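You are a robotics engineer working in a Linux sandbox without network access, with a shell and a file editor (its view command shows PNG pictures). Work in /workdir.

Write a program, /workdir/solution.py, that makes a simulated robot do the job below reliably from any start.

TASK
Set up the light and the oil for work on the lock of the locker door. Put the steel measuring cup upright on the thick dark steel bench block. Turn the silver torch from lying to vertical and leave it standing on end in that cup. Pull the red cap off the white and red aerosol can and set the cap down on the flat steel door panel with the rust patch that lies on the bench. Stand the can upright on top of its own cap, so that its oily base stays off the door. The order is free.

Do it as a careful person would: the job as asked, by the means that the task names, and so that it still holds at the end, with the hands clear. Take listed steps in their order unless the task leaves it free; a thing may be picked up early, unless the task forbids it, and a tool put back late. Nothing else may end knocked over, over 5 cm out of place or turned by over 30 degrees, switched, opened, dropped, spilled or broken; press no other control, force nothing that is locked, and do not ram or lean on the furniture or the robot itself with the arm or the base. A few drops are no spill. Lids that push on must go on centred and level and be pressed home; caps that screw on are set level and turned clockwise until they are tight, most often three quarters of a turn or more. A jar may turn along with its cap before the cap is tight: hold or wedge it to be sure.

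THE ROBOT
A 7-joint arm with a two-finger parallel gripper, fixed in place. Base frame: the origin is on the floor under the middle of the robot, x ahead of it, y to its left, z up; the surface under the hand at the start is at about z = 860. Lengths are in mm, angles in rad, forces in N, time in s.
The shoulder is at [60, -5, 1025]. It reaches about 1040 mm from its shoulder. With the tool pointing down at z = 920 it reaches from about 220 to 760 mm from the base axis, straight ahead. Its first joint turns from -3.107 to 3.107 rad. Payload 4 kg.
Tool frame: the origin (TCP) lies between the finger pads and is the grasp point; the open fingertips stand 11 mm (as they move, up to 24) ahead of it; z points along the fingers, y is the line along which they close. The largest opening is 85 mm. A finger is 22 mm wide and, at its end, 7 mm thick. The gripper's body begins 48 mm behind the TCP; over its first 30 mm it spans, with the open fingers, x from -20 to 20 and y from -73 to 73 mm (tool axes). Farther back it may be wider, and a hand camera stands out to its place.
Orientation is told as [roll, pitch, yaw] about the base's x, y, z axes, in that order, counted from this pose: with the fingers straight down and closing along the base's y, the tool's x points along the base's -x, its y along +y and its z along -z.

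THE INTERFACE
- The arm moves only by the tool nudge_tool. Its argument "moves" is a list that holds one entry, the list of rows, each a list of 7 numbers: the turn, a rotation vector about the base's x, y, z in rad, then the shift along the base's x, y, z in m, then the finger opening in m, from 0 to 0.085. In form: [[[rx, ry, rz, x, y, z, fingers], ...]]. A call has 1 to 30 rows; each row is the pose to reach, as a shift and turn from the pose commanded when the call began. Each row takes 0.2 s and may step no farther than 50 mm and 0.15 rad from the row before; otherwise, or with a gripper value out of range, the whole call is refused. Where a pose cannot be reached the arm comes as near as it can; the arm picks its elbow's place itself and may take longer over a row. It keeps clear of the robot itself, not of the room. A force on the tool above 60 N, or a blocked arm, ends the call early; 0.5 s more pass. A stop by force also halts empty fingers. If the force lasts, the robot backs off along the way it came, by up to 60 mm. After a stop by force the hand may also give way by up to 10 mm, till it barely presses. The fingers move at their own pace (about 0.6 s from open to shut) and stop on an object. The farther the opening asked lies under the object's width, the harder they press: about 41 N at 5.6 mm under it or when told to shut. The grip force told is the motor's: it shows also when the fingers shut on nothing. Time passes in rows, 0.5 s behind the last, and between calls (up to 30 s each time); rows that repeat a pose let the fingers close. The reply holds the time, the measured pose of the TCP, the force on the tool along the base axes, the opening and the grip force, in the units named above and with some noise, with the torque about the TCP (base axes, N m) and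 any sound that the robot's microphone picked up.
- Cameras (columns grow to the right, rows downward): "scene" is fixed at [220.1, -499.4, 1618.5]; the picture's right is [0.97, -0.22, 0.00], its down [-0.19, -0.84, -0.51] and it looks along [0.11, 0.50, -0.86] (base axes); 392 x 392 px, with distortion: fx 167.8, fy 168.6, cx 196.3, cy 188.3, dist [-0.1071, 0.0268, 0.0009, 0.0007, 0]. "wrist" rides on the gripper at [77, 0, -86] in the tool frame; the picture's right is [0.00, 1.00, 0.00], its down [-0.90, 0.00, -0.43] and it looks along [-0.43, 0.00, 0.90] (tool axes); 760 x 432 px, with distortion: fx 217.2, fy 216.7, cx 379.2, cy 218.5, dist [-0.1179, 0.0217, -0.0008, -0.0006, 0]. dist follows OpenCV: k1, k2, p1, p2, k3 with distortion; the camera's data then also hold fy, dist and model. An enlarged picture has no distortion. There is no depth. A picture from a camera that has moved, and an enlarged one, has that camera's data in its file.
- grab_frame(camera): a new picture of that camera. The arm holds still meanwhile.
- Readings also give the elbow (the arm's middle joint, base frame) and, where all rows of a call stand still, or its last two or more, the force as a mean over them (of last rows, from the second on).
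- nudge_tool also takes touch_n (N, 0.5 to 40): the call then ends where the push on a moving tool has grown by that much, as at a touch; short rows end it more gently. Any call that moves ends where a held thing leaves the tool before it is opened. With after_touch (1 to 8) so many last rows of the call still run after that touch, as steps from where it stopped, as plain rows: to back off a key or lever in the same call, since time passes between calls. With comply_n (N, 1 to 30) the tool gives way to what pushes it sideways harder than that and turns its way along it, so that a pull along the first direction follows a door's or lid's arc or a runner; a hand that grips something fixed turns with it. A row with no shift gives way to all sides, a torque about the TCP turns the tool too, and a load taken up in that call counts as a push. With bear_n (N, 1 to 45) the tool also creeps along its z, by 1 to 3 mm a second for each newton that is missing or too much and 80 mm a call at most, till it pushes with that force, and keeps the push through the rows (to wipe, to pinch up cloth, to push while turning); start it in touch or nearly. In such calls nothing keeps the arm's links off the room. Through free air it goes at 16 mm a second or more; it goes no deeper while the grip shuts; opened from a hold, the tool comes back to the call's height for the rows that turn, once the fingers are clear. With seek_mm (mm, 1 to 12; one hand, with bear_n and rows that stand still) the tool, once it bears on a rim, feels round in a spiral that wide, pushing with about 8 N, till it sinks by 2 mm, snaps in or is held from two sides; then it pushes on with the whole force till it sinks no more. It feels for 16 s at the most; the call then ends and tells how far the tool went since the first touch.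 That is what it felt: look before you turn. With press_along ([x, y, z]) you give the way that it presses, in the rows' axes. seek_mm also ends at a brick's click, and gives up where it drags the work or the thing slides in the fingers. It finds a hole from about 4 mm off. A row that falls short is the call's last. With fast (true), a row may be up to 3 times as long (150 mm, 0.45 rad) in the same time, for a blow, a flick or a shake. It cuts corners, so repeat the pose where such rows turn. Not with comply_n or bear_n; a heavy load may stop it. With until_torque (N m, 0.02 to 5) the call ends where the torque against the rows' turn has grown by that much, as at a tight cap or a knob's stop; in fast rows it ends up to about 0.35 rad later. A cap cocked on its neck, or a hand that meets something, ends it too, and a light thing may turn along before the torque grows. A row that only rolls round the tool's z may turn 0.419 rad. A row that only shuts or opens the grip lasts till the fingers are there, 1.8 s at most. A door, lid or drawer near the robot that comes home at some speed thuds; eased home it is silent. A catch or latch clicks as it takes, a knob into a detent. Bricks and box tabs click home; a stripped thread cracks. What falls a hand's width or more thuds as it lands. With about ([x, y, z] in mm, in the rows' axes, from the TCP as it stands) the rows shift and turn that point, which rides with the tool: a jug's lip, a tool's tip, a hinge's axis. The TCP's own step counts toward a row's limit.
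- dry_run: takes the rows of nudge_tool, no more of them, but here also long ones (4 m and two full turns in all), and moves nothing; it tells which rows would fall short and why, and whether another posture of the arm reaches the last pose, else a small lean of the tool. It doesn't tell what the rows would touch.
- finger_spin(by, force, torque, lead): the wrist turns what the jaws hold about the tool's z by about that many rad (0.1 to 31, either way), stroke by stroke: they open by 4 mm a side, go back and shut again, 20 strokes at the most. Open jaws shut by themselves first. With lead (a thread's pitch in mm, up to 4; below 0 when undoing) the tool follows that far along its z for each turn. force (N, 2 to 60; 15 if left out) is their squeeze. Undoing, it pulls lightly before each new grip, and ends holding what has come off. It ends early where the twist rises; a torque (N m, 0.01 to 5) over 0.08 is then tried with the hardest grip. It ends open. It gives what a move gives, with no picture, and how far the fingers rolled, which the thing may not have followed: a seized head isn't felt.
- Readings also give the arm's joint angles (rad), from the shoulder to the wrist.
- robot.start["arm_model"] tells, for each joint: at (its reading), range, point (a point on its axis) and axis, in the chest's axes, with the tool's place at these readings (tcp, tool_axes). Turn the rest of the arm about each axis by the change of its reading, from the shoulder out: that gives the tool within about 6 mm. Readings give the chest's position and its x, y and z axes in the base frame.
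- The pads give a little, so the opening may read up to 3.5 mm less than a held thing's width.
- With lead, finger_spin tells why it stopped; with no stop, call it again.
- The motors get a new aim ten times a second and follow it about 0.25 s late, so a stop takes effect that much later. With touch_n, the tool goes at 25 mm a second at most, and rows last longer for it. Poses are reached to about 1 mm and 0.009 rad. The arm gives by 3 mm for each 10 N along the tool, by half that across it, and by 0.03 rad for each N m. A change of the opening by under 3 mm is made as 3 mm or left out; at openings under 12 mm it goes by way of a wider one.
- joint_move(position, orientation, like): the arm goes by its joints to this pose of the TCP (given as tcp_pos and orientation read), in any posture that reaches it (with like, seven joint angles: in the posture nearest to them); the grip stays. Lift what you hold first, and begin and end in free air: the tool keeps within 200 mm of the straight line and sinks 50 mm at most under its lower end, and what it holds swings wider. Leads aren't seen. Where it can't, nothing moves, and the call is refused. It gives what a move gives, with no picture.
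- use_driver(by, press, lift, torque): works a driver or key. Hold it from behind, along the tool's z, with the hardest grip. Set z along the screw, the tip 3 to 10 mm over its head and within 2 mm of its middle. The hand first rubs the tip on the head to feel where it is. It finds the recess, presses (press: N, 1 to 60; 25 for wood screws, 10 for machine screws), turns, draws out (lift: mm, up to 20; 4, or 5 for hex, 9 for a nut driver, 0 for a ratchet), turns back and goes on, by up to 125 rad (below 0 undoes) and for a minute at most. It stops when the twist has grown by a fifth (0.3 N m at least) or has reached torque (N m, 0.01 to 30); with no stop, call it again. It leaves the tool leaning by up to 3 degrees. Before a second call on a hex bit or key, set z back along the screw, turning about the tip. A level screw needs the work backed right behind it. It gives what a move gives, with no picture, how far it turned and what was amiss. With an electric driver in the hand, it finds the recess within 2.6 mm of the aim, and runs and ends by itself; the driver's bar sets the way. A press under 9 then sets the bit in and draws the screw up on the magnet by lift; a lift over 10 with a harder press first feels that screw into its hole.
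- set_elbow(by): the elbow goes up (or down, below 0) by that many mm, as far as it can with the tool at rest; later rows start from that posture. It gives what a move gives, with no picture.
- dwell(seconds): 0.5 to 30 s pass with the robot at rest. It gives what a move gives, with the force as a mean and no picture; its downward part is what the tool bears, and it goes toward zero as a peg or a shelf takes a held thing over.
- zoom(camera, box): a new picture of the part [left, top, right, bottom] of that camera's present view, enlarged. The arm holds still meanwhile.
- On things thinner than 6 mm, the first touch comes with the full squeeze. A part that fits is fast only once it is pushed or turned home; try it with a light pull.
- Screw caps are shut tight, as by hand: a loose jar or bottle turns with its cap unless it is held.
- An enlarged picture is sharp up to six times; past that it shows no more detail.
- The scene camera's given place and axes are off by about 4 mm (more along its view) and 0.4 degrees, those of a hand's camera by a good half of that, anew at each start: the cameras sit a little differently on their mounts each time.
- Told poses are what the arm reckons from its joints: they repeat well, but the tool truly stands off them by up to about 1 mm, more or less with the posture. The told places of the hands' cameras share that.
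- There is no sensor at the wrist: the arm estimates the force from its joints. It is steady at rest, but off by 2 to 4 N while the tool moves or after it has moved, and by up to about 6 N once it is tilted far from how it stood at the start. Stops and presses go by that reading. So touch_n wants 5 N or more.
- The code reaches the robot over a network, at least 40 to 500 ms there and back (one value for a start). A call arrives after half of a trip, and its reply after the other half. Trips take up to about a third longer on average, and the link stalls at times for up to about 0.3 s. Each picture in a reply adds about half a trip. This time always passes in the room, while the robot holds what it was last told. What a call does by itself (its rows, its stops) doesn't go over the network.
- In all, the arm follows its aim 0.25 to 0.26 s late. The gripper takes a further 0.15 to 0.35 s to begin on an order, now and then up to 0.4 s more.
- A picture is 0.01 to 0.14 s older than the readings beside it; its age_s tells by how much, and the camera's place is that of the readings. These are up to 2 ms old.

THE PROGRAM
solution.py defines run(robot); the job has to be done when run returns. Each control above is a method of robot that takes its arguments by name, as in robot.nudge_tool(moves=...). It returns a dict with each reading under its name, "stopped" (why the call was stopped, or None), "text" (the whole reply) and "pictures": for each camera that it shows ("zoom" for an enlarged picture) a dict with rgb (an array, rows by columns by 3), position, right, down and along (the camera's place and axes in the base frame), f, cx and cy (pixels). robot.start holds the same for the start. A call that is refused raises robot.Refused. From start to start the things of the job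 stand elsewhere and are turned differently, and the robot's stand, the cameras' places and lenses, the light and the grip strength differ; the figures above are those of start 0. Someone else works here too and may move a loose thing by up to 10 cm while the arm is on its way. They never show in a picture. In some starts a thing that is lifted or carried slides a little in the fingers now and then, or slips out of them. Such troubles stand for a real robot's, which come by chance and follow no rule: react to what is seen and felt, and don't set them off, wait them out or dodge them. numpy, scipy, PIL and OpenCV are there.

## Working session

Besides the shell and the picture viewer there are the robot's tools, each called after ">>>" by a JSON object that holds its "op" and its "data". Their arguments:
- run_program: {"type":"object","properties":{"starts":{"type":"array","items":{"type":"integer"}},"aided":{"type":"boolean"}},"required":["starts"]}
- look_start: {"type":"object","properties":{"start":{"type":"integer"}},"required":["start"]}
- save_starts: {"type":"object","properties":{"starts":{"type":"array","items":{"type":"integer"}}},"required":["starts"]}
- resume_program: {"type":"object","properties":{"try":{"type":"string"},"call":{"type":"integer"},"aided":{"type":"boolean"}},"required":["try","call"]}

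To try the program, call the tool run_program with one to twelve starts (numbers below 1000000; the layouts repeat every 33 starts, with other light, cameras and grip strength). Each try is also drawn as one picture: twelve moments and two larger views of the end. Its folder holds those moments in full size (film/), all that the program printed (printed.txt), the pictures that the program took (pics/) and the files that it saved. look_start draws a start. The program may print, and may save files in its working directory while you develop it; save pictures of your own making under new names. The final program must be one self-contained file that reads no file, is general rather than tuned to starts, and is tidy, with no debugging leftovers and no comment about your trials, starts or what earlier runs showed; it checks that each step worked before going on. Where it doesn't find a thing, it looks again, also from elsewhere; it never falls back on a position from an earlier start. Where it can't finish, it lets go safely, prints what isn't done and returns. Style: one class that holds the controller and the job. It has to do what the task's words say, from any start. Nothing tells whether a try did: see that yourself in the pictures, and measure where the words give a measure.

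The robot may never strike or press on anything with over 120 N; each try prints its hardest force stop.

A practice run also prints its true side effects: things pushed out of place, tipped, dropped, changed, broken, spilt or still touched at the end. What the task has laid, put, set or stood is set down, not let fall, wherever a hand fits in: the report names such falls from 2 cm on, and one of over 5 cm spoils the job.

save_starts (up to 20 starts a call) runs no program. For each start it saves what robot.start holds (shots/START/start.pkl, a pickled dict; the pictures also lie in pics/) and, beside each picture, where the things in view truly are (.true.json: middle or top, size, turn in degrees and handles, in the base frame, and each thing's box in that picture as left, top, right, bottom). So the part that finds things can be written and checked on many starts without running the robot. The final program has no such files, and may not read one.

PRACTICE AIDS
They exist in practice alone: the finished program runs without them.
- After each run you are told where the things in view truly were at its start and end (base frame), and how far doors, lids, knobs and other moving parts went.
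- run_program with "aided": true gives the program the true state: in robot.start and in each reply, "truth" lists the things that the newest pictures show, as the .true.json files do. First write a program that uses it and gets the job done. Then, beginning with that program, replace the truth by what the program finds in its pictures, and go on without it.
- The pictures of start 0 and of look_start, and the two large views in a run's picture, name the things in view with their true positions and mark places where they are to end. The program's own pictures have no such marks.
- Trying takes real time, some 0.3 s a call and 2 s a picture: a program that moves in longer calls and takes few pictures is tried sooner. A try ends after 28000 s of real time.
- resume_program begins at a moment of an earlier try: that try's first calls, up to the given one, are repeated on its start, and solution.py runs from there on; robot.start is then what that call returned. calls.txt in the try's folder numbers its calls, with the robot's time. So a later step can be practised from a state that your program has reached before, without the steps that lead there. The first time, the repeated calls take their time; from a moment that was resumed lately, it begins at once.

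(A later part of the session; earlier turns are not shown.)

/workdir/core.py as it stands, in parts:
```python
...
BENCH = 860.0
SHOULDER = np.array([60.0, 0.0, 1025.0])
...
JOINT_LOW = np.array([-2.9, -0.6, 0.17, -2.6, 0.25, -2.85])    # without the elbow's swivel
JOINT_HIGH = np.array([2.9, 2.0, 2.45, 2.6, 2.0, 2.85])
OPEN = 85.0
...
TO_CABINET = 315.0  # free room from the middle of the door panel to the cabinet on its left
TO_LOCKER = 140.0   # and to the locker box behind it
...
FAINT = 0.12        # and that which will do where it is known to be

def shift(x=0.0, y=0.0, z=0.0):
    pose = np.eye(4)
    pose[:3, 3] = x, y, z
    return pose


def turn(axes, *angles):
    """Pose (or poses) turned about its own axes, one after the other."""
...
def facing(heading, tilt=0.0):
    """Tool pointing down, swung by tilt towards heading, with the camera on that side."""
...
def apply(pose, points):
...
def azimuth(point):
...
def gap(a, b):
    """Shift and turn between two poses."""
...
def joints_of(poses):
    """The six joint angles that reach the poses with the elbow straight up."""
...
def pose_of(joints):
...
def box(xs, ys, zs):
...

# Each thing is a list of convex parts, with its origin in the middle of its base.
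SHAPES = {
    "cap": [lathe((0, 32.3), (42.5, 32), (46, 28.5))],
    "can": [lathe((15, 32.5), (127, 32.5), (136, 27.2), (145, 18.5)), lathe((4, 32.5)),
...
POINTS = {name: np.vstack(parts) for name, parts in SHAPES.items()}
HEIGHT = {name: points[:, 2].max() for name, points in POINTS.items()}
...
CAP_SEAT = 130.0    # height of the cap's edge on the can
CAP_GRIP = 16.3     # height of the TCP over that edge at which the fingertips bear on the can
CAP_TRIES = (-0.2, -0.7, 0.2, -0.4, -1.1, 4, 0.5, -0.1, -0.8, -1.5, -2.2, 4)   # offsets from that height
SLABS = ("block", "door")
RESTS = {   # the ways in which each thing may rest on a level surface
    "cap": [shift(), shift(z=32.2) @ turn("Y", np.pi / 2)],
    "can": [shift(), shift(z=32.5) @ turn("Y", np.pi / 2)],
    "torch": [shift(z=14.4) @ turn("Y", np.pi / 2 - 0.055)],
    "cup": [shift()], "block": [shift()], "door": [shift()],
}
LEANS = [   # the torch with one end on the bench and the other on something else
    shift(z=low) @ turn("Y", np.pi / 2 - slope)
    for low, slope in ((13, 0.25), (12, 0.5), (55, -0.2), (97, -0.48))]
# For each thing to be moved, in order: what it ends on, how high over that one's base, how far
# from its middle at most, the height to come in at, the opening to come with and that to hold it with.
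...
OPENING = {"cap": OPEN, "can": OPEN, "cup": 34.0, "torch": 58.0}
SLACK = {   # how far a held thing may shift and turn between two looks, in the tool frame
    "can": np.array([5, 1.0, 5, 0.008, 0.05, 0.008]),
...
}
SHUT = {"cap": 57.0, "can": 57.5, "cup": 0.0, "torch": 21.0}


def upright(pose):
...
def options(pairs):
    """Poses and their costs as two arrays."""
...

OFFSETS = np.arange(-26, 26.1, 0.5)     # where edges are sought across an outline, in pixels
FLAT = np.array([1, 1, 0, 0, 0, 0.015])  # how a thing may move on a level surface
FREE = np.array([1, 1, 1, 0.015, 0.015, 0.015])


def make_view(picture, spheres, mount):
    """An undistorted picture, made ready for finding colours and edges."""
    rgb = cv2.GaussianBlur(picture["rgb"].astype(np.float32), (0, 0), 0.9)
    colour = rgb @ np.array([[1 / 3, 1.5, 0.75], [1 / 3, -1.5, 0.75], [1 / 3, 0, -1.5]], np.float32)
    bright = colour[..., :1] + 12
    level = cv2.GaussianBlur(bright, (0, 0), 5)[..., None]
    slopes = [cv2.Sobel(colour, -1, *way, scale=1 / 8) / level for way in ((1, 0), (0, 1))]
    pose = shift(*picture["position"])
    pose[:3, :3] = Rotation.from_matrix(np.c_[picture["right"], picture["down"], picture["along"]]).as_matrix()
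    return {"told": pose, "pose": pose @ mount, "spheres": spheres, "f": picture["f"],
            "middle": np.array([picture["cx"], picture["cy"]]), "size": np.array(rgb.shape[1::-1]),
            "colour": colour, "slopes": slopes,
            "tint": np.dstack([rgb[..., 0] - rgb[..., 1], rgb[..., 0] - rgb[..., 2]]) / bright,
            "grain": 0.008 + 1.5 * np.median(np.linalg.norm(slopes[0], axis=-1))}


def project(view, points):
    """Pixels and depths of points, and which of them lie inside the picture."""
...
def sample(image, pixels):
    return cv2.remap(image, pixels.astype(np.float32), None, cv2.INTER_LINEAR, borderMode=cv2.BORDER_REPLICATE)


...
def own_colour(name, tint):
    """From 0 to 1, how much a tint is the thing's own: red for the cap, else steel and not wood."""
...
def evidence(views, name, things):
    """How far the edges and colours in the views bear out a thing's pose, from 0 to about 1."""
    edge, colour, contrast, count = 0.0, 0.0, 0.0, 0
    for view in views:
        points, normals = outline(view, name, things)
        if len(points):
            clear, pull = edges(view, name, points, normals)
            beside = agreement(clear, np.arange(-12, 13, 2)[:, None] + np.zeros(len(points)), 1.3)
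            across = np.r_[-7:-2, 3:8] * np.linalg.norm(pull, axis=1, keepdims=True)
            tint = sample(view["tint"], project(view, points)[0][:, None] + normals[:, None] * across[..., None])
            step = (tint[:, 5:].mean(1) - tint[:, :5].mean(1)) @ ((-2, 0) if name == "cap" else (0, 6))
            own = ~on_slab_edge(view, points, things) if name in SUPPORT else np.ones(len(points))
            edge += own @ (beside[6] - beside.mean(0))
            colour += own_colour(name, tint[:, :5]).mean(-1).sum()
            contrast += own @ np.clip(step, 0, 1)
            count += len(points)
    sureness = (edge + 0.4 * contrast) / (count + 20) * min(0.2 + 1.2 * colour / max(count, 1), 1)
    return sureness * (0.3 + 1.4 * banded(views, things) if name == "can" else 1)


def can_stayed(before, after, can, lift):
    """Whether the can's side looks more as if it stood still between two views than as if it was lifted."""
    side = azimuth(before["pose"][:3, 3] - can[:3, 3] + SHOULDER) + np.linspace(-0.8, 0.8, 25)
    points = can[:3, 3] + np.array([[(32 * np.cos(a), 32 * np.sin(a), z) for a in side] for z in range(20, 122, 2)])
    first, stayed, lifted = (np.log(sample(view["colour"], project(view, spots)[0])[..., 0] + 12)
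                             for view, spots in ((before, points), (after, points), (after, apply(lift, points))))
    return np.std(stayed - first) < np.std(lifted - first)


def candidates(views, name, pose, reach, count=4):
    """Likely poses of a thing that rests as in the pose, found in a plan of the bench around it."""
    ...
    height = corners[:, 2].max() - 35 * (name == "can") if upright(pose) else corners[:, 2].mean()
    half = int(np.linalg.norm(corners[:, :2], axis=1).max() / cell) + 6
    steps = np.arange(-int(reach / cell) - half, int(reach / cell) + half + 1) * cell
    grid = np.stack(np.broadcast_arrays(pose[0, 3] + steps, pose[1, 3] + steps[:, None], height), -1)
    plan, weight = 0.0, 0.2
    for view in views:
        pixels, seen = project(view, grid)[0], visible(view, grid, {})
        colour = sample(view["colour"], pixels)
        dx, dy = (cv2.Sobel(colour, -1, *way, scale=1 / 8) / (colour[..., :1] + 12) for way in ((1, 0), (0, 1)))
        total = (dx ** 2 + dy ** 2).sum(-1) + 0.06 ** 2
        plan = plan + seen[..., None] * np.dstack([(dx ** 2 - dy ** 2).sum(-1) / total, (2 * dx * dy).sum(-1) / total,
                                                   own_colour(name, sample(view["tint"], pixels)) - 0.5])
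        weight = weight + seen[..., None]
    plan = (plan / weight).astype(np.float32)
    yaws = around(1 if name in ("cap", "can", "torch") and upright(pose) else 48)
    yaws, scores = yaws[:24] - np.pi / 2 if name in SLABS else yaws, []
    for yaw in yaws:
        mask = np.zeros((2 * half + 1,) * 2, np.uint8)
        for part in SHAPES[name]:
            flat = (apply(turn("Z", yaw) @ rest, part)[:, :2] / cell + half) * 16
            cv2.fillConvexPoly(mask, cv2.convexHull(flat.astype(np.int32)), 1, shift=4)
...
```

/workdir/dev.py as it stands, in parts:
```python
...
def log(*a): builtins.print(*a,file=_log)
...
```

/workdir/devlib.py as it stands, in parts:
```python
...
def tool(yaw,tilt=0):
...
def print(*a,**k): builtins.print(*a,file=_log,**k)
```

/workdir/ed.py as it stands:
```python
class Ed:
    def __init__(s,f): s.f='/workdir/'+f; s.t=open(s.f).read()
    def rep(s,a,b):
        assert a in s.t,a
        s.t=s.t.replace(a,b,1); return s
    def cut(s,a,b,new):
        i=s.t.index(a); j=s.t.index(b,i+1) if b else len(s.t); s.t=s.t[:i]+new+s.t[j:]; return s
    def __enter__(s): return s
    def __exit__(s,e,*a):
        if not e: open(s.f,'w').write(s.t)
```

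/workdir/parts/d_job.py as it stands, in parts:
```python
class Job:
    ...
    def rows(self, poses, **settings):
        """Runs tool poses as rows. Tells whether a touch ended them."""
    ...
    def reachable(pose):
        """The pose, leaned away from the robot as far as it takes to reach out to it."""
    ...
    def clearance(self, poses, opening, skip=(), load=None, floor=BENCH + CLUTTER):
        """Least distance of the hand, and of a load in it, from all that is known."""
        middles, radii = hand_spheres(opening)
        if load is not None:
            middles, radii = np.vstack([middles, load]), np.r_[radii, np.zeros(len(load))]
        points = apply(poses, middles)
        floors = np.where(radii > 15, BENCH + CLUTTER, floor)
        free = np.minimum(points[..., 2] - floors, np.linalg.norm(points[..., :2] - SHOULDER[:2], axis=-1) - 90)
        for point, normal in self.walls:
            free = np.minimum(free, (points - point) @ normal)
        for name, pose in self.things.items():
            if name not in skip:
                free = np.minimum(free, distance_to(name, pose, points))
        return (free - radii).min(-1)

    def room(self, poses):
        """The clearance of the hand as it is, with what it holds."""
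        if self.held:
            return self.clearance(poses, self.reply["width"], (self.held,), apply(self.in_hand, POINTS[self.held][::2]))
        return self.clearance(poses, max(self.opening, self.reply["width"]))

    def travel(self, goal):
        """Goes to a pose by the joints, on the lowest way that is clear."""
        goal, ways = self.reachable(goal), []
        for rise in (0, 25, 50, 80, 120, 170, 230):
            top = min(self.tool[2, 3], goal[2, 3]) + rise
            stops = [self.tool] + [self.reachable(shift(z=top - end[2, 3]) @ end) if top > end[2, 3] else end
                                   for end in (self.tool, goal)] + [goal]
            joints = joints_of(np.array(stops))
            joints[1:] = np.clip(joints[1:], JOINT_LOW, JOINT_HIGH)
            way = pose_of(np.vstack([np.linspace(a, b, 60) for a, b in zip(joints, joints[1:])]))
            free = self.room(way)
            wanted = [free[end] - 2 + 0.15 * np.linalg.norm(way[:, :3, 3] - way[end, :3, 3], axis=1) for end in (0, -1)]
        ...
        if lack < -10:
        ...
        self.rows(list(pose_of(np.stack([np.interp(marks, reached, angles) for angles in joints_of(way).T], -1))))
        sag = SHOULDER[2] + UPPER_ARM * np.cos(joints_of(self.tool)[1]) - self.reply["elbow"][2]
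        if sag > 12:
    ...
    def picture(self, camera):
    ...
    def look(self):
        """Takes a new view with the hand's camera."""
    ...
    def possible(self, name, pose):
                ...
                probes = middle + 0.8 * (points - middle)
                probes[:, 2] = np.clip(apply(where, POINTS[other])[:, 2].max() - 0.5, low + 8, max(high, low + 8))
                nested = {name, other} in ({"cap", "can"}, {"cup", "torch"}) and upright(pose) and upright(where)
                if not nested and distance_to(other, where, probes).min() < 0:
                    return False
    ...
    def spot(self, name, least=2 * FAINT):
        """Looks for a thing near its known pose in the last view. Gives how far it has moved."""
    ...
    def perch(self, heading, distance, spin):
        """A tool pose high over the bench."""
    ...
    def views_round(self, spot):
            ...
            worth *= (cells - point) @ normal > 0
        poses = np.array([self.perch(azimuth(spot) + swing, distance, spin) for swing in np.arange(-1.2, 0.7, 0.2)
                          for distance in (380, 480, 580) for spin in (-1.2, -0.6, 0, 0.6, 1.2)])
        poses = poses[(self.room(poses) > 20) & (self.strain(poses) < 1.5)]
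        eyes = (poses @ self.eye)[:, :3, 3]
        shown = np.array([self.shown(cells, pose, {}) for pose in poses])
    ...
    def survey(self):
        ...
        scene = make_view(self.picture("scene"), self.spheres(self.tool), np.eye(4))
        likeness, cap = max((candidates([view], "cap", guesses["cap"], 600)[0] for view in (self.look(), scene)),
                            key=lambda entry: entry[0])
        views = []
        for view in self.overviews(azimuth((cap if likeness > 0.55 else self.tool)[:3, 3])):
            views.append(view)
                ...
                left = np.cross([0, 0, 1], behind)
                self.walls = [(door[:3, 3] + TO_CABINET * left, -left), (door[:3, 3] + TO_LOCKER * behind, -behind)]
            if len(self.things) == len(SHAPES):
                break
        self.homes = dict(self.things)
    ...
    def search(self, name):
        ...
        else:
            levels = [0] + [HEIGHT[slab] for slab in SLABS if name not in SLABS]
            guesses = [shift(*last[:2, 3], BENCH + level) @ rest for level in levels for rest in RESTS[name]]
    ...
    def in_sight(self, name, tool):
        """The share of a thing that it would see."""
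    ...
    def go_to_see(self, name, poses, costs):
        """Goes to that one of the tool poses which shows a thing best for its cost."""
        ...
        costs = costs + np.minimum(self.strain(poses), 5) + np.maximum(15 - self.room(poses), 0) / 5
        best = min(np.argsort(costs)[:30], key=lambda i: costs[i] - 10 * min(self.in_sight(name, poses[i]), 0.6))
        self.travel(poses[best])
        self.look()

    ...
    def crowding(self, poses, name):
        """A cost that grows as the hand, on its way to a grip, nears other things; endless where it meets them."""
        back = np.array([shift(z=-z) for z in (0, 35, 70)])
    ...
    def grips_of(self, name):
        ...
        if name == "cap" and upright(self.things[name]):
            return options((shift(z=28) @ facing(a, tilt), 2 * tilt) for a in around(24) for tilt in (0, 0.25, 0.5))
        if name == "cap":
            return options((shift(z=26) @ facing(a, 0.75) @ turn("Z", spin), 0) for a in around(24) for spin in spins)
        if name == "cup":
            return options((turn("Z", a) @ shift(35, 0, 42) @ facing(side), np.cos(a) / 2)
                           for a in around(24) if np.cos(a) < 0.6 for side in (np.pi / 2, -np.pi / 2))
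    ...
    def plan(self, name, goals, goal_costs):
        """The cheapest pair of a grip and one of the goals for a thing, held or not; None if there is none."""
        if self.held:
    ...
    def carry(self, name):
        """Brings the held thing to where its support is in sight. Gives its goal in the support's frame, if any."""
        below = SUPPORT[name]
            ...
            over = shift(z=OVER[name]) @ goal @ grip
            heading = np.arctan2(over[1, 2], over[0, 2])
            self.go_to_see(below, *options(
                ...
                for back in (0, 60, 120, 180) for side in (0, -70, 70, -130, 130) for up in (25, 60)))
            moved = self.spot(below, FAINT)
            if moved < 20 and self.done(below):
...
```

```bash
cd /workdir && cp core.py core_026.py && python - <<'E'
from ed import Ed
with Ed('parts/c_see.py') as e:
    e.rep('''    level = cv2.GaussianBlur(bright, (0, 0), 5)[..., None]
    slopes = [cv2.Sobel(colour, -1, *way, scale=1 / 8) / level for way in ((1, 0), (0, 1))]
    pose = shift(*picture["position"])
    pose[:3, :3] = Rotation.from_matrix(np.c_[picture["right"], picture["down"], picture["along"]]).as_matrix()
''','''    slopes = slopes_of(colour, cv2.GaussianBlur(bright, (0, 0), 5)[..., None])
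    pose, axes = shift(*picture["position"]), np.c_[picture["right"], picture["down"], picture["along"]]
    pose[:3, :3] = Rotation.from_matrix(axes).as_matrix()
''')
    e.rep('''def make_view(''','''def slopes_of(colour, brightness):
    return [cv2.Sobel(colour, -1, *way, scale=1 / 8) / brightness for way in ((1, 0), (0, 1))]


def make_view(''')
    e.rep('''    return cv2.remap(image, pixels.astype(np.float32), None, cv2.INTER_LINEAR, borderMode=cv2.BORDER_REPLICATE)''',
'''    return cv2.remap(image, pixels.astype(np.float32), None, cv2.INTER_LINEAR,
                     borderMode=cv2.BORDER_REPLICATE)''')
    e.rep('''            tint = sample(view["tint"], project(view, points)[0][:, None] + normals[:, None] * across[..., None])
''','''            spots = project(view, points)[0][:, None] + normals[:, None] * across[..., None]
            tint = sample(view["tint"], spots)
''')
    e.cut('''    points = can[:3, 3] + np.array''','''    return np.std(stayed''','''    points = np.array([[(32 * np.cos(a), 32 * np.sin(a), z) for a in side] for z in range(20, 122, 2)])
    points += can[:3, 3]
    pairs = (before, points), (after, points), (after, apply(lift, points))
    first, stayed, lifted = (np.log(sample(view["colour"], project(view, spots)[0])[..., 0] + 12)
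                             for view, spots in pairs)
''')
    e.cut('''        dx, dy = (cv2.Sobel(colour''','''        weight = weight''','''        dx, dy = slopes_of(colour, colour[..., :1] + 12)
        total = (dx ** 2 + dy ** 2).sum(-1) + 0.06 ** 2
        layers = [(dx ** 2 - dy ** 2).sum(-1) / total, (2 * dx * dy).sum(-1) / total,
                  own_colour(name, sample(view["tint"], pixels)) - 0.5]
        plan = plan + seen[..., None] * np.dstack(layers)
''')
with Ed('parts/d_job.py') as e:
    e.rep('''        free = np.minimum(points[..., 2] - floors, np.linalg.norm(points[..., :2] - SHOULDER[:2], axis=-1) - 90)
''','''        from_column = np.linalg.norm(points[..., :2] - SHOULDER[:2], axis=-1) - 90
        free = np.minimum(points[..., 2] - floors, from_column)
''')
    e.rep('''            return self.clearance(poses, self.reply["width"], (self.held,), apply(self.in_hand, POINTS[self.held][::2]))
''','''            load = apply(self.in_hand, POINTS[self.held][::2])
            return self.clearance(poses, self.reply["width"], (self.held,), load)
''')
    e.cut('    def travel(self','        sag = SHOULDER','''    def clear_way(self, goal):
        """Closely spaced poses along the lowest way to a goal, by the joints, that is clear."""
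        ways = []
        for rise in (0, 25, 50, 80, 120, 170, 230):
            top = min(self.tool[2, 3], goal[2, 3]) + rise
            raised = [self.reachable(shift(z=top - end[2, 3]) @ end) if top > end[2, 3] else end
                      for end in (self.tool, goal)]
            joints = joints_of(np.array([self.tool, *raised, goal]))
            joints[1:] = np.clip(joints[1:], JOINT_LOW, JOINT_HIGH)
            way = pose_of(np.vstack([np.linspace(a, b, 60) for a, b in zip(joints, joints[1:])]))
            free, places = self.room(way), way[:, :3, 3]
            wanted = [free[end] - 2 + 0.15 * np.linalg.norm(places - places[end], axis=1) for end in (0, -1)]
            ways.append((min(np.min(free - np.minimum(np.minimum(*wanted), 18)), 0), -rise, way))
        lack, _, way = max(ways, key=lambda entry: entry[:2])
        if lack < -10:
            raise RuntimeError("there is no clear way")
        return way

    def travel(self, goal):
        """Goes to a pose on a clear way, starting and ending gently, and keeps the elbow up."""
        way = self.clear_way(self.reachable(goal))
        steps = np.array([gap(a, b) for a, b in zip(way, way[1:])])
        reached = np.r_[0, np.cumsum(np.max(steps / ((30, 0.1) if self.held else (42, 0.13)), axis=1))]
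        total = reached[-1]
        count, ease = int(total) + 4, min(0.9, total / 2)
        marks = np.interp(np.arange(count) + 1, [0, 2, count - 2, count], [0, ease, total - ease, total])
        joints = np.stack([np.interp(marks, reached, angles) for angles in joints_of(way).T], -1)
        self.rows(list(pose_of(joints)))
''')
    e.cut('''                probes[:, 2] = np.clip''','''                if not nested''','''                top = apply(where, POINTS[other])[:, 2].max()
                probes[:, 2] = np.clip(top - 0.5, low + 8, max(high, low + 8))
                nested = {name, other} in NESTING and upright(pose) and upright(where)
''')
    e.rep('''        poses = np.array([self.perch(azimuth(spot) + swing, distance, spin) for swing in np.arange(-1.2, 0.7, 0.2)
                          for distance in (380, 480, 580) for spin in (-1.2, -0.6, 0, 0.6, 1.2)])
''','''        poses = np.array([self.perch(azimuth(spot) + swing, distance, spin)
                          for swing in np.arange(-1.2, 0.7, 0.2)
                          for distance in (380, 480, 580) for spin in (-1.2, -0.6, 0, 0.6, 1.2)])
''')
    e.rep('''        likeness, cap = max((candidates([view], "cap", guesses["cap"], 600)[0] for view in (self.look(), scene)),
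                            key=lambda entry: entry[0])
''','''        caps = [candidates([view], "cap", guesses["cap"], 600)[0] for view in (self.look(), scene)]
        likeness, cap = max(caps, key=lambda entry: entry[0])
''')
    e.rep('''                self.walls = [(door[:3, 3] + TO_CABINET * left, -left), (door[:3, 3] + TO_LOCKER * behind, -behind)]
''','''                self.walls = [(door[:3, 3] + TO_CABINET * left, -left),
                              (door[:3, 3] + TO_LOCKER * behind, -behind)]
''')
    e.cut('''            levels = [0] +''','''        views = []
        for view in self.views_round''','''            below = shift(*last[:2, 3], BENCH)
            heights = [0] + [HEIGHT[slab] for slab in SLABS if name not in SLABS]
            guesses = [below @ shift(z=height) @ rest for height in heights for rest in RESTS[name]]
            guesses += [below @ lean for lean in LEANS if name == "torch"]
            if name in ("cap", "can", "torch"):
                other, height = ("can", CAP_SEAT) if name == "cap" else (SUPPORT[name], SEAT[name])
                if other in self.things:
                    guesses.append(shift(*self.things[other][:3, 3]) @ shift(z=height))
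''')
    e.rep('''        best = min(np.argsort(costs)[:30], key=lambda i: costs[i] - 10 * min(self.in_sight(name, poses[i]), 0.6))
''','''        best = min(np.argsort(costs)[:30],
                   key=lambda index: costs[index] - 10 * min(self.in_sight(name, poses[index]), 0.6))
''')
    e.rep('''"""A cost that grows as the hand, on its way to a grip, nears other things; endless where it meets them."""''',
          '''"""A cost that grows as the hand nears other things on its way to a grip; endless if they meet."""''')
    e.rep('''            return options((shift(z=28) @ facing(a, tilt), 2 * tilt) for a in around(24) for tilt in (0, 0.25, 0.5))
''','''            return options((shift(z=28) @ facing(a, tilt), 2 * tilt)
                           for a in around(24) for tilt in (0, 0.25, 0.5))
''')
    e.rep('''            return options((shift(z=26) @ facing(a, 0.75) @ turn("Z", spin), 0) for a in around(24) for spin in spins)
''','''            return options((shift(z=26) @ facing(a, 0.75) @ turn("Z", spin), 0)
                           for a in around(24) for spin in spins)
''')
    e.rep('''"""The cheapest pair of a grip and one of the goals for a thing, held or not; None if there is none."""''',
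          '''"""The cheapest pair of a grip and one of the goals for a thing, held or not, if there is one."""''')
    e.rep('''"""Brings the held thing to where its support is in sight. Gives its goal in the support's frame, if any."""''',
          '''"""Brings the held thing to where its support shows. Gives its goal, if any, in that one's frame."""''')
    e.cut('''            heading = np.arctan2(over[1, 2]''','''            moved = self.spot(below, FAINT)''','''            axes = turn("Z", np.arctan2(over[1, 2], over[0, 2]))[:3, :3]
            asides = box((0, -60, -120, -180), (0, -70, 70, -130, 130), (25, 60))
            self.go_to_see(below, [shift(*axes @ aside) @ over for aside in asides],
                           np.linalg.norm(asides, axis=1) / 100)
''')
with Ed('parts/b_shapes.py') as e:
    e.cut('# For each thing to be moved','SLACK = {','''NESTING = ({"cap", "can"}, {"cup", "torch"})

# The things to be moved, in order, and what each ends on.
SUPPORT = {"cap": "door", "can": "cap", "cup": "block", "torch": "cup"}
SEAT = {"cap": 20.0, "can": 46.0, "cup": 50.0, "torch": 5.0}        # its height over that one's base
PLAY = {"cap": (124, 71), "can": (6, 6), "cup": (45, 21), "torch": (23, 23)}    # most from the middle
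OVER = {"cap": 45.0, "can": 25.0, "cup": 30.0, "torch": 65.0}       # height to come in at
OPENING = {"cap": OPEN, "can": OPEN, "cup": 34.0, "torch": 58.0}    # opening to come with
SHUT = {"cap": 57.0, "can": 57.5, "cup": 0.0, "torch": 21.0}        # and to hold it with
''')
    e.rep('''}
SHUT = {"cap": 57.0, "can": 57.5, "cup": 0.0, "torch": 21.0}
''','''}
''')
    e.rep('''   # offsets from that height''','''  # offsets from that''')
    e.rep('''

# Each thing is a list''','''

# -------------------------------------------------------------------- the things and the hand

# Each thing is a list''')
with Ed('parts/c_see.py') as e:
    e.rep('''

OFFSETS =''','''

# -------------------------------------------------------------------- finding things in pictures

OFFSETS =''')
with Ed('parts/a_head.py') as e:
    e.rep('''

def shift(''','''

# -------------------------------------------------------------------- poses

def shift(''')
E
sh build.sh; awk 'length>110{print FNR": "length": "$0}' core.py; python - <<'E'
import ast,re
src=open('/workdir/core.py').read(); t=ast.parse(src)
names=[n.name for n in ast.walk(t) if isinstance(n,ast.FunctionDef)]+[x.id for n in t.body if isinstance(n,ast.Assign) for y in n.targets for x in ast.walk(y) if isinstance(x,ast.Name)]
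print([n for n in names if len(re.findall(r'\b%s\b'%n,src))<2])
top={n.name for n in t.body if isinstance(n,ast.FunctionDef)}
for f in ast.walk(t):
    if isinstance(f,ast.FunctionDef):
        st={x.id for x in ast.walk(f) if isinstance(x,ast.Name) and isinstance(x.ctx,ast.Store)}|{a.arg for a in f.args.args}
        ld={x.id for x in ast.walk(f) if isinstance(x,ast.Name) and isinstance(x.ctx,ast.Load)}
        if st&top: print('shadow',f.name,st&top)
        if st-ld-{'_'}: print('unused',f.name,st-ld-{'_'})
E
cp core.py solution.py
```

```text
['__init__']
```

>>> {"op": "run_program", "data": {"starts": [123,125,126,127,128,130,131,132,136,150]}}

```text
start 123: the program ran to its end; ended at 222 s after 150 calls; force stops 0; side effects: none; picture: runs/027_start123/film.png
truly, at the start (base frame, mm): measuring cup middle [492.0, 110.0, 886.0], turned -57.0 degrees; steel bench block middle [172.0, 460.0, 885.0], turned -49.0 degrees; torch middle [716.0, -90.0, 882.0], turned -73.0 degrees; penetrating oil can middle [337.0, 350.0, 941.0], turned -106.0 degrees; locker box door panel middle [430.0, 610.0, 870.0], turned -47.0 degrees; lid middle [337.0, 350.0, 1013.0], turned -106.0 degrees
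truly, at the end (base frame, mm): measuring cup middle [170.0, 501.0, 936.0], turned 93.0 degrees; steel bench block middle [172.0, 460.0, 885.0], turned -49.0 degrees; torch middle [172.0, 459.0, 997.0], turned 137.0 degrees; penetrating oil can middle [410.0, 589.0, 1006.0], turned -142.0 degrees; locker box door panel middle [430.0, 610.0, 870.0], turned -47.0 degrees; lid middle [411.0, 589.0, 903.0], turned -110.0 degrees; locker box door stop middle [583.0, 665.0, 985.0], turned to 40.0 degrees (shut -45.0, open 60.0); spare locker key middle [527.0, 407.0, 862.0], turned 25.0 degrees; left fixing tab middle [673.0, 702.0, 1125.0], turned to 50.0 degrees (shut 0.0, open 60.0); locker box hinge middle [770.0, 480.0, 985.0], turned to 0.0 degrees (shut 0.0, open 95.0); screw tray middle [626.0, 343.0, 869.0], turned -45.0 degrees; right fixing tab middle [836.0, 539.0, 1125.0], turned to 50.0 degrees (shut 0.0, open 60.0); steel locker box middle [769.0, 631.0, 987.0], turned -45.0 degrees
truly, parts that move: locker box door stop turns from -45 (shut) to 60 (open) degrees: 40 at the start, 40 to 40 on the way, 40 at the end; left bench drawer slides from 0 (shut) to 320 (open) mm: 0 at the start, 0 to 0 on the way, 0 at the end; middle bench drawer slides from 0 (shut) to 320 (open) mm: 0 at the start, 0 to 0 on the way, 0 at the end; locker box door lock barrel turns from 0 (shut) to 360 (open) degrees: -0 at the start, -0 to -0 on the way, 0 at the end; left fixing tab turns from 0 (shut) to 60 (open) degrees: 50 at the start, 50 to 50 on the way, 50 at the end; locker box hinge turns from 0 (shut) to 95 (open) degrees: 0 at the start, 0 to 0 on the way, 0 at the end; right fixing tab turns from 0 (shut) to 60 (open) degrees: 50 at the start, 50 to 50 on the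 way, 50 at the end; right bench drawer slides from 0 (shut) to 320 (open) mm: 0 at the start, 0 to 0 on the way, 0 at the end
move: the cup has left the fingers
move: the cup has left the fingers

start 125: the program ran to its end; ended at 171 s after 109 calls; force stops 0; side effects: none; picture: runs/027_start125/film.png
truly, at the start (base frame, mm): measuring cup middle [361.0, -311.0, 886.0], turned -71.0 degrees; steel bench block middle [334.0, -106.0, 885.0], turned 87.0 degrees; torch middle [430.0, -552.0, 882.0], turned -51.0 degrees; penetrating oil can middle [425.0, 62.0, 941.0], turned -27.0 degrees; locker box door panel middle [685.0, 76.0, 870.0], turned -92.0 degrees; lid middle [425.0, 62.0, 1013.0], turned -27.0 degrees
truly, at the end (base frame, mm): measuring cup middle [376.0, -118.0, 936.0], turned -20.0 degrees; steel bench block middle [334.0, -106.0, 885.0], turned 87.0 degrees; torch middle [335.0, -105.0, 997.0], turned 61.0 degrees; penetrating oil can middle [686.0, 77.0, 1006.0], turned -65.0 degrees; locker box door panel middle [685.0, 76.0, 870.0], turned -92.0 degrees; lid middle [686.0, 76.0, 903.0], turned -19.0 degrees; locker box door stop middle [833.0, 8.0, 985.0], turned to 40.0 degrees (shut -45.0, open 60.0); left fixing tab middle [922.0, -30.0, 1125.0], turned to 50.0 degrees (shut 0.0, open 60.0); spare locker key middle [610.0, -135.0, 862.0], turned -20.0 degrees; locker box hinge middle [834.0, -255.0, 985.0], turned to 0.0 degrees (shut 0.0, open 95.0); screw tray middle [635.0, -250.0, 869.0], turned -90.0 degrees; right fixing tab middle [922.0, -260.0, 1125.0], turned to 50.0 degrees (shut 0.0, open 60.0); steel locker box middle [940.0, -148.0, 987.0], turned -90.0 degrees
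truly, parts that move: locker box door stop turns from -45 (shut) to 60 (open) degrees: 40 at the start, 40 to 40 on the way, 40 at the end; left bench drawer slides from 0 (shut) to 320 (open) mm: 0 at the start, 0 to 0 on the way, 0 at the end; left fixing tab turns from 0 (shut) to 60 (open) degrees: 50 at the start, 50 to 50 on the way, 50 at the end; locker box door lock barrel turns from 0 (shut) to 360 (open) degrees: -0 at the start, -0 to -0 on the way, -0 at the end; locker box hinge turns from 0 (shut) to 95 (open) degrees: 0 at the start, 0 to 0 on the way, 0 at the end; right fixing tab turns from 0 (shut) to 60 (open) degrees: 50 at the start, 50 to 50 on the way, 50 at the end; bent end of the strip turns from 0 (shut) to 60 (open) degrees: 35 at the start, 35 to 35 on the way, 35 at the end; right bench drawer slides from 0 (shut) to 320 (open) mm: 0 at the start, 0 to 0 on the way, 0 at the end

start 126: the program ran to its end; ended at 272 s after 197 calls; force stops 0; side effects: none; picture: runs/027_start126/film.png
truly, at the start (base frame, mm): measuring cup middle [362.0, 250.0, 886.0], turned 139.0 degrees; steel bench block middle [56.0, 553.0, 885.0], turned -166.0 degrees; torch middle [643.0, -15.0, 882.0], turned 26.0 degrees; penetrating oil can middle [346.0, 439.0, 941.0], turned -71.0 degrees; locker box door panel middle [430.0, 610.0, 870.0], turned -47.0 degrees; lid middle [346.0, 439.0, 1013.0], turned -71.0 degrees
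truly, at the end (base frame, mm): measuring cup middle [368.0, 255.0, 886.0], turned 129.0 degrees; steel bench block middle [56.0, 553.0, 885.0], turned -166.0 degrees; torch middle [643.0, -15.0, 882.0], turned 26.0 degrees; penetrating oil can middle [344.0, 435.0, 941.0], turned -72.0 degrees; locker box door panel middle [430.0, 610.0, 870.0], turned -47.0 degrees; lid middle [411.0, 591.0, 903.0], turned -53.0 degrees; hinge screw middle [583.0, 356.0, 865.0], turned -25.0 degrees; hinge screw middle [609.0, 329.0, 865.0], turned 15.0 degrees; spare locker key middle [527.0, 407.0, 862.0], turned 25.0 degrees; hinge screw middle [640.0, 313.0, 865.0], turned -155.0 degrees; screw tray middle [626.0, 343.0, 869.0], turned -45.0 degrees; screwdriver middle [751.0, 249.0, 872.0], turned 35.0 degrees; steel offcut middle [829.0, 55.0, 866.0], turned -40.0 degrees; locker box hinge middle [770.0, 480.0, 985.0], turned to 0.0 degrees (shut 0.0, open 95.0)
truly, parts that move: locker box door stop turns from -45 (shut) to 60 (open) degrees: 40 at the start, 40 to 40 on the way, 40 at the end; left bench drawer slides from 0 (shut) to 320 (open) mm: 0 at the start, 0 to 0 on the way, 0 at the end; left fixing tab turns from 0 (shut) to 60 (open) degrees: 50 at the start, 50 to 50 on the way, 50 at the end; locker box hinge turns from 0 (shut) to 95 (open) degrees: 0 at the start, 0 to 0 on the way, 0 at the end; locker box door lock barrel turns from 0 (shut) to 360 (open) degrees: -0 at the start, -0 to -0 on the way, -0 at the end; middle bench drawer slides from 0 (shut) to 320 (open) mm: 0 at the start, 0 to 0 on the way, 0 at the end; right fixing tab turns from 0 (shut) to 60 (open) degrees: 50 at the start, 50 to 50 on the way, 50 at the end
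move: the can has left the fingers
move: the can has left the fingers
move: row 1 steps farther than a row can; nothing moved
move: row 1 steps farther than a row can; nothing moved
move: row 1 steps farther than a row can; nothing moved
move: row 1 steps farther than a row can; nothing moved
move: the cup has left the fingers
move: row 1 steps farther than a row can; nothing moved
move: row 1 steps farther than a row can; nothing moved
move: row 1 steps farther than a row can; nothing moved
move: row 1 steps farther than a row can; nothing moved
move: row 1 steps farther than a row can; nothing moved
Not done: the can does not stand on the cap.
Not done: the cup does not stand on the block.
Not done: the torch does not stand on the cup.

start 127: the program ran to its end; ended at 167 s after 109 calls; force stops 0; side effects: none; picture: runs/027_start127/film.png
truly, at the start (base frame, mm): measuring cup middle [508.0, 89.0, 886.0], turned 62.0 degrees; steel bench block middle [150.0, 412.0, 885.0], turned 53.0 degrees; torch middle [750.0, -128.0, 882.0], turned 33.0 degrees; penetrating oil can middle [348.0, 142.0, 941.0], turned 77.0 degrees; locker box door panel middle [466.0, 504.0, 870.0], turned -47.0 degrees; lid middle [348.0, 142.0, 1013.0], turned 77.0 degrees
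truly, at the end (base frame, mm): measuring cup middle [148.0, 454.0, 936.0], turned 93.0 degrees; steel bench block middle [150.0, 412.0, 885.0], turned 53.0 degrees; torch middle [151.0, 414.0, 997.0], turned 159.0 degrees; penetrating oil can middle [466.0, 504.0, 1006.0], turned 156.0 degrees; locker box door panel middle [466.0, 504.0, 870.0], turned -47.0 degrees; lid middle [466.0, 504.0, 903.0], turned 113.0 degrees; locker box door stop middle [619.0, 559.0, 985.0], turned to 40.0 degrees (shut -45.0, open 60.0); left fixing tab middle [709.0, 596.0, 1125.0], turned to 50.0 degrees (shut 0.0, open 60.0); spare locker key middle [562.0, 301.0, 862.0], turned 25.0 degrees; locker box hinge middle [805.0, 374.0, 985.0], turned to 0.0 degrees (shut 0.0, open 95.0); screw tray middle [661.0, 237.0, 869.0], turned -45.0 degrees; right fixing tab middle [871.0, 433.0, 1125.0], turned to 50.0 degrees (shut 0.0, open 60.0); steel locker box middle [804.0, 525.0, 987.0], turned -45.0 degrees
truly, parts that move: middle bench drawer slides from 0 (shut) to 320 (open) mm: 0 at the start, 0 to 0 on the way, 0 at the end; locker box door stop turns from -45 (shut) to 60 (open) degrees: 40 at the start, 40 to 40 on the way, 40 at the end; left fixing tab turns from 0 (shut) to 60 (open) degrees: 50 at the start, 50 to 50 on the way, 50 at the end; locker box hinge turns from 0 (shut) to 95 (open) degrees: 0 at the start, 0 to 0 on the way, 0 at the end; locker box door lock barrel turns from 0 (shut) to 360 (open) degrees: -0 at the start, -0 to -0 on the way, 0 at the end; bent end of the strip turns from 0 (shut) to 60 (open) degrees: 35 at the start, 35 to 35 on the way, 35 at the end; right fixing tab turns from 0 (shut) to 60 (open) degrees: 50 at the start, 50 to 50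 on the way, 50 at the end

start 128: the program ran to its end; ended at 299 s after 166 calls; force stops 0; side effects: none; picture: runs/027_start128/film.png
truly, at the start (base frame, mm): measuring cup middle [428.0, 204.0, 886.0], turned 61.0 degrees; steel bench block middle [59.0, 596.0, 885.0], turned 136.0 degrees; torch middle [503.0, 99.0, 882.0], turned 54.0 degrees; penetrating oil can middle [387.0, 375.0, 941.0], turned 63.0 degrees; locker box door panel middle [431.0, 609.0, 870.0], turned -47.0 degrees; lid middle [387.0, 375.0, 1013.0], turned 63.0 degrees
truly, at the end (base frame, mm): measuring cup middle [59.0, 638.0, 936.0], turned 90.0 degrees; steel bench block middle [59.0, 596.0, 885.0], turned 136.0 degrees; torch middle [56.0, 595.0, 997.0], turned -3.0 degrees; penetrating oil can middle [413.0, 590.0, 1006.0], turned 100.0 degrees; locker box door panel middle [431.0, 609.0, 870.0], turned -47.0 degrees; lid middle [408.0, 592.0, 903.0], turned 75.0 degrees; locker box door stop middle [584.0, 665.0, 985.0], turned to 40.0 degrees (shut -45.0, open 60.0); spare locker key middle [527.0, 407.0, 862.0], turned 25.0 degrees; left fixing tab middle [673.0, 702.0, 1125.0], turned to 50.0 degrees (shut 0.0, open 60.0); locker box hinge middle [770.0, 480.0, 985.0], turned to 0.0 degrees (shut 0.0, open 95.0); screw tray middle [626.0, 343.0, 869.0], turned -45.0 degrees; right fixing tab middle [836.0, 539.0, 1125.0], turned to 50.0 degrees (shut 0.0, open 60.0); steel locker box middle [769.0, 631.0, 987.0], turned -45.0 degrees
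truly, parts that move: locker box door stop turns from -45 (shut) to 60 (open) degrees: 40 at the start, 40 to 40 on the way, 40 at the end; locker box hinge turns from 0 (shut) to 95 (open) degrees: 0 at the start, 0 to 0 on the way, 0 at the end; left bench drawer slides from 0 (shut) to 320 (open) mm: 0 at the start, 0 to 0 on the way, 0 at the end; left fixing tab turns from 0 (shut) to 60 (open) degrees: 50 at the start, 50 to 50 on the way, 50 at the end; locker box door lock barrel turns from 0 (shut) to 360 (open) degrees: -0 at the start, -0 to -0 on the way, 0 at the end; right fixing tab turns from 0 (shut) to 60 (open) degrees: 50 at the start, 50 to 50 on the way, 50 at the end
move: the cup has left the fingers
move: the torch has left the fingers

start 130: the program ran to its end; ended at 179 s after 105 calls; force stops 0; side effects: none; picture: runs/027_start130/film.png
truly, at the start (base frame, mm): measuring cup middle [396.0, 81.0, 886.0], turned 118.0 degrees; steel bench block middle [85.0, 436.0, 885.0], turned 102.0 degrees; torch middle [714.0, -31.0, 882.0], turned 139.0 degrees; penetrating oil can middle [304.0, 201.0, 941.0], turned -86.0 degrees; locker box door panel middle [431.0, 539.0, 870.0], turned -47.0 degrees; lid middle [304.0, 201.0, 1013.0], turned -86.0 degrees
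truly, at the end (base frame, mm): measuring cup middle [83.0, 477.0, 936.0], turned 97.0 degrees; steel bench block middle [85.0, 436.0, 885.0], turned 102.0 degrees; torch middle [89.0, 435.0, 997.0], turned 167.0 degrees; penetrating oil can middle [431.0, 540.0, 1006.0], turned -10.0 degrees; locker box door panel middle [431.0, 539.0, 870.0], turned -47.0 degrees; lid middle [431.0, 540.0, 903.0], turned -84.0 degrees; locker box door stop middle [584.0, 594.0, 985.0], turned to 40.0 degrees (shut -45.0, open 60.0); left fixing tab middle [673.0, 631.0, 1125.0], turned to 50.0 degrees (shut 0.0, open 60.0); spare locker key middle [527.0, 336.0, 862.0], turned 25.0 degrees; locker box hinge middle [770.0, 409.0, 985.0], turned to 0.0 degrees (shut 0.0, open 95.0); screw tray middle [626.0, 272.0, 869.0], turned -45.0 degrees; right fixing tab middle [836.0, 468.0, 1125.0], turned to 50.0 degrees (shut 0.0, open 60.0); steel locker box middle [769.0, 560.0, 987.0], turned -45.0 degrees
truly, parts that move: middle bench drawer slides from 0 (shut) to 320 (open) mm: 0 at the start, 0 to 0 on the way, 0 at the end; left bench drawer slides from 0 (shut) to 320 (open) mm: 0 at the start, 0 to 0 on the way, 0 at the end; locker box door stop turns from -45 (shut) to 60 (open) degrees: 40 at the start, 40 to 40 on the way, 40 at the end; left fixing tab turns from 0 (shut) to 60 (open) degrees: 50 at the start, 50 to 50 on the way, 50 at the end; locker box hinge turns from 0 (shut) to 95 (open) degrees: 0 at the start, 0 to 0 on the way, 0 at the end; right fixing tab turns from 0 (shut) to 60 (open) degrees: 50 at the start, 50 to 50 on the way, 50 at the end; locker box door lock barrel turns from 0 (shut) to 360 (open) degrees: -0 at the start, -0 to -0 on the way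, 0 at the end; bent end of the strip turns from 0 (shut) to 60 (open) degrees: 35 at the start, 35 to 35 on the way, 35 at the end

start 131: the program ran to its end; ended at 193 s after 119 calls; force stops 0; side effects: none; picture: runs/027_start131/film.png
truly, at the start (base frame, mm): measuring cup middle [464.0, 112.0, 886.0], turned 119.0 degrees; steel bench block middle [170.0, 540.0, 885.0], turned -57.0 degrees; torch middle [628.0, 19.0, 882.0], turned -179.0 degrees; penetrating oil can middle [311.0, 245.0, 941.0], turned 137.0 degrees; locker box door panel middle [466.0, 574.0, 870.0], turned -47.0 degrees; lid middle [311.0, 245.0, 1013.0], turned 137.0 degrees
truly, at the end (base frame, mm): measuring cup middle [167.0, 583.0, 936.0], turned 93.0 degrees; steel bench block middle [170.0, 540.0, 885.0], turned -57.0 degrees; torch middle [170.0, 541.0, 997.0], turned 132.0 degrees; penetrating oil can middle [489.0, 550.0, 1006.0], turned -168.0 degrees; locker box door panel middle [466.0, 574.0, 870.0], turned -47.0 degrees; lid middle [488.0, 550.0, 903.0], turned 150.0 degrees; locker box door stop middle [619.0, 630.0, 985.0], turned to 40.0 degrees (shut -45.0, open 60.0); spare locker key middle [562.0, 371.0, 862.0], turned 25.0 degrees; left fixing tab middle [709.0, 667.0, 1125.0], turned to 50.0 degrees (shut 0.0, open 60.0); screw tray middle [661.0, 308.0, 869.0], turned -45.0 degrees; sanding block middle [261.0, 757.0, 875.0], turned 40.0 degrees; hinge screw middle [675.0, 278.0, 865.0], turned -155.0 degrees; locker box hinge middle [805.0, 445.0, 985.0], turned to 0.0 degrees (shut 0.0, open 95.0); left bench drawer middle [290.0, 481.0, 728.0], slid to 0.0 (shut 0.0, open 320.0); hinge screw middle [704.0, 295.0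, 865.0], turned 125.0 degrees
truly, parts that move: left bench drawer slides from 0 (shut) to 320 (open) mm: 0 at the start, 0 to 0 on the way, 0 at the end; middle bench drawer slides from 0 (shut) to 320 (open) mm: 0 at the start, 0 to 0 on the way, 0 at the end; locker box door stop turns from -45 (shut) to 60 (open) degrees: 40 at the start, 40 to 40 on the way, 40 at the end; locker box hinge turns from 0 (shut) to 95 (open) degrees: 0 at the start, 0 to 0 on the way, 0 at the end; right fixing tab turns from 0 (shut) to 60 (open) degrees: 50 at the start, 50 to 50 on the way, 50 at the end; locker box door lock barrel turns from 0 (shut) to 360 (open) degrees: -0 at the start, -0 to -0 on the way, 0 at the end; right bench drawer slides from 0 (shut) to 320 (open) mm: 0 at the start, 0 to 0 on the way, 0 at the end; left fixing tab turns from 0 (shut) to 60 (open) degrees: 50 at the start, 50 to 50 on the way, 50 at the end

start 132: the program ran to its end; ended at 186 s after 118 calls; force stops 0; side effects: none; picture: runs/027_start132/film.png
truly, at the start (base frame, mm): measuring cup middle [434.0, -324.0, 886.0], turned 158.0 degrees; steel bench block middle [408.0, 73.0, 885.0], turned 57.0 degrees; torch middle [359.0, -523.0, 882.0], turned 73.0 degrees; penetrating oil can middle [418.0, -86.0, 941.0], turned -134.0 degrees; locker box door panel middle [685.0, 76.0, 870.0], turned -92.0 degrees; lid middle [418.0, -86.0, 1013.0], turned -134.0 degrees
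truly, at the end (base frame, mm): measuring cup middle [450.0, 69.0, 936.0], turned -3.0 degrees; steel bench block middle [408.0, 73.0, 885.0], turned 57.0 degrees; torch middle [408.0, 72.0, 997.0], turned 93.0 degrees; penetrating oil can middle [686.0, 76.0, 1006.0], turned -146.0 degrees; locker box door panel middle [685.0, 76.0, 870.0], turned -92.0 degrees; lid middle [686.0, 77.0, 903.0], turned -116.0 degrees; locker box door stop middle [833.0, 8.0, 985.0], turned to 40.0 degrees (shut -45.0, open 60.0); left fixing tab middle [922.0, -30.0, 1125.0], turned to 50.0 degrees (shut 0.0, open 60.0); spare locker key middle [610.0, -135.0, 862.0], turned -20.0 degrees; locker box hinge middle [834.0, -255.0, 985.0], turned to 0.0 degrees (shut 0.0, open 95.0); screw tray middle [635.0, -250.0, 869.0], turned -90.0 degrees; right fixing tab middle [922.0, -260.0, 1125.0], turned to 50.0 degrees (shut 0.0, open 60.0); steel locker box middle [940.0, -148.0, 987.0], turned -90.0 degrees
truly, parts that move: middle bench drawer slides from 0 (shut) to 320 (open) mm: 0 at the start, 0 to 0 on the way, 0 at the end; locker box door stop turns from -45 (shut) to 60 (open) degrees: 40 at the start, 40 to 40 on the way, 40 at the end; left bench drawer slides from 0 (shut) to 320 (open) mm: 0 at the start, 0 to 0 on the way, 0 at the end; locker box door lock barrel turns from 0 (shut) to 360 (open) degrees: -0 at the start, -0 to -0 on the way, 0 at the end; locker box hinge turns from 0 (shut) to 95 (open) degrees: 0 at the start, 0 to 0 on the way, 0 at the end; left fixing tab turns from 0 (shut) to 60 (open) degrees: 50 at the start, 50 to 50 on the way, 50 at the end; right fixing tab turns from 0 (shut) to 60 (open) degrees: 50 at the start, 50 to 50 on the way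, 50 at the end; right bench drawer slides from 0 (shut) to 320 (open) mm: 0 at the start, 0 to 0 on the way, 0 at the end

start 136: the program ran to its end; ended at 169 s after 112 calls; force stops 0; side effects: none; picture: runs/027_start136/film.png
truly, at the start (base frame, mm): measuring cup middle [499.0, 121.0, 886.0], turned 43.0 degrees; steel bench block middle [183.0, 554.0, 885.0], turned 148.0 degrees; torch middle [631.0, -32.0, 882.0], turned 65.0 degrees; penetrating oil can middle [411.0, 212.0, 941.0], turned 173.0 degrees; locker box door panel middle [501.0, 539.0, 870.0], turned -47.0 degrees; lid middle [411.0, 212.0, 1013.0], turned 173.0 degrees
truly, at the end (base frame, mm): measuring cup middle [180.0, 595.0, 936.0], turned 94.0 degrees; steel bench block middle [183.0, 554.0, 885.0], turned 148.0 degrees; torch middle [180.0, 553.0, 997.0], turned 144.0 degrees; penetrating oil can middle [501.0, 541.0, 1006.0], turned -107.0 degrees; locker box door panel middle [501.0, 539.0, 870.0], turned -47.0 degrees; lid middle [501.0, 542.0, 903.0], turned -166.0 degrees; locker box door stop middle [654.0, 595.0, 985.0], turned to 40.0 degrees (shut -45.0, open 60.0); left fixing tab middle [744.0, 631.0, 1125.0], turned to 50.0 degrees (shut 0.0, open 60.0); spare locker key middle [597.0, 336.0, 862.0], turned 25.0 degrees; locker box hinge middle [840.0, 409.0, 985.0], turned to 0.0 degrees (shut 0.0, open 95.0); screw tray middle [696.0, 273.0, 869.0], turned -45.0 degrees; right fixing tab middle [907.0, 469.0, 1125.0], turned to 50.0 degrees (shut 0.0, open 60.0); steel locker box middle [840.0, 560.0, 987.0], turned -45.0 degrees
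truly, parts that move: middle bench drawer slides from 0 (shut) to 320 (open) mm: 0 at the start, 0 to 0 on the way, 0 at the end; left bench drawer slides from 0 (shut) to 320 (open) mm: 0 at the start, 0 to 0 on the way, 0 at the end; locker box door lock barrel turns from 0 (shut) to 360 (open) degrees: -0 at the start, -0 to -0 on the way, 0 at the end; locker box door stop turns from -45 (shut) to 60 (open) degrees: 40 at the start, 40 to 40 on the way, 40 at the end; left fixing tab turns from 0 (shut) to 60 (open) degrees: 50 at the start, 50 to 50 on the way, 50 at the end; locker box hinge turns from 0 (shut) to 95 (open) degrees: 0 at the start, 0 to 0 on the way, 0 at the end; right fixing tab turns from 0 (shut) to 60 (open) degrees: 50 at the start, 50 to 50 on the way, 50 at the end

start 150: the program ran to its end; ended at 204 s after 114 calls; force stops 0; side effects: none; picture: runs/027_start150/film.png
truly, at the start (base frame, mm): measuring cup middle [412.0, 269.0, 886.0], turned 145.0 degrees; steel bench block middle [83.0, 573.0, 885.0], turned 50.0 degrees; torch middle [735.0, -69.0, 882.0], turned -77.0 degrees; penetrating oil can middle [508.0, 383.0, 941.0], turned 23.0 degrees; locker box door panel middle [466.0, 645.0, 870.0], turned -47.0 degrees; lid middle [508.0, 383.0, 1013.0], turned 23.0 degrees
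truly, at the end (base frame, mm): measuring cup middle [73.0, 614.0, 936.0], turned 102.0 degrees; steel bench block middle [83.0, 573.0, 885.0], turned 50.0 degrees; torch middle [83.0, 572.0, 997.0], turned 152.0 degrees; penetrating oil can middle [472.0, 556.0, 1006.0], turned 60.0 degrees; locker box door panel middle [466.0, 645.0, 870.0], turned -47.0 degrees; lid middle [472.0, 554.0, 903.0], turned 47.0 degrees; spare locker key middle [562.0, 442.0, 862.0], turned 25.0 degrees; hinge screw middle [618.0, 391.0, 865.0], turned -25.0 degrees; hinge screw middle [651.0, 419.0, 865.0], turned -105.0 degrees; locker box door stop middle [619.0, 701.0, 985.0], turned to 40.0 degrees (shut -45.0, open 60.0); screw tray middle [661.0, 379.0, 869.0], turned -45.0 degrees; locker box hinge middle [805.0, 516.0, 985.0], turned to 0.0 degrees (shut 0.0, open 95.0); left fixing tab middle [709.0, 737.0, 1125.0], turned to 50.0 degrees (shut 0.0, open 60.0); right fixing tab middle [871.0, 575.0, 1125.0], turned to 50.0 degrees (shut 0.0, open 60.0); screwdriver middle [787.0, 284.0, 872.0], turned 35.0 degrees; steel locker box middle [804.0, 666.0, 987.0], turned -45.0 degrees
truly, parts that move: locker box hinge turns from 0 (shut) to 95 (open) degrees: 0 at the start, 0 to 0 on the way, 0 at the end; locker box door stop turns from -45 (shut) to 60 (open) degrees: 40 at the start, 40 to 40 on the way, 40 at the end; middle bench drawer slides from 0 (shut) to 320 (open) mm: 0 at the start, 0 to 0 on the way, 0 at the end; left fixing tab turns from 0 (shut) to 60 (open) degrees: 50 at the start, 50 to 50 on the way, 50 at the end; right fixing tab turns from 0 (shut) to 60 (open) degrees: 50 at the start, 50 to 50 on the way, 50 at the end; locker box door lock barrel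 turns from 0 (shut) to 360 (open) degrees: -0 at the start, -0 to -0 on the way, -0 at the end; left bench drawer slides from 0 (shut) to 320 (open) mm: 0 at the start, 0 to 0 on the way, 0 at the end; right bench drawer slides from 0 (shut) to 320 (open) mm: 0 at the start, 0 to 0 on the way, 0 at the end
```

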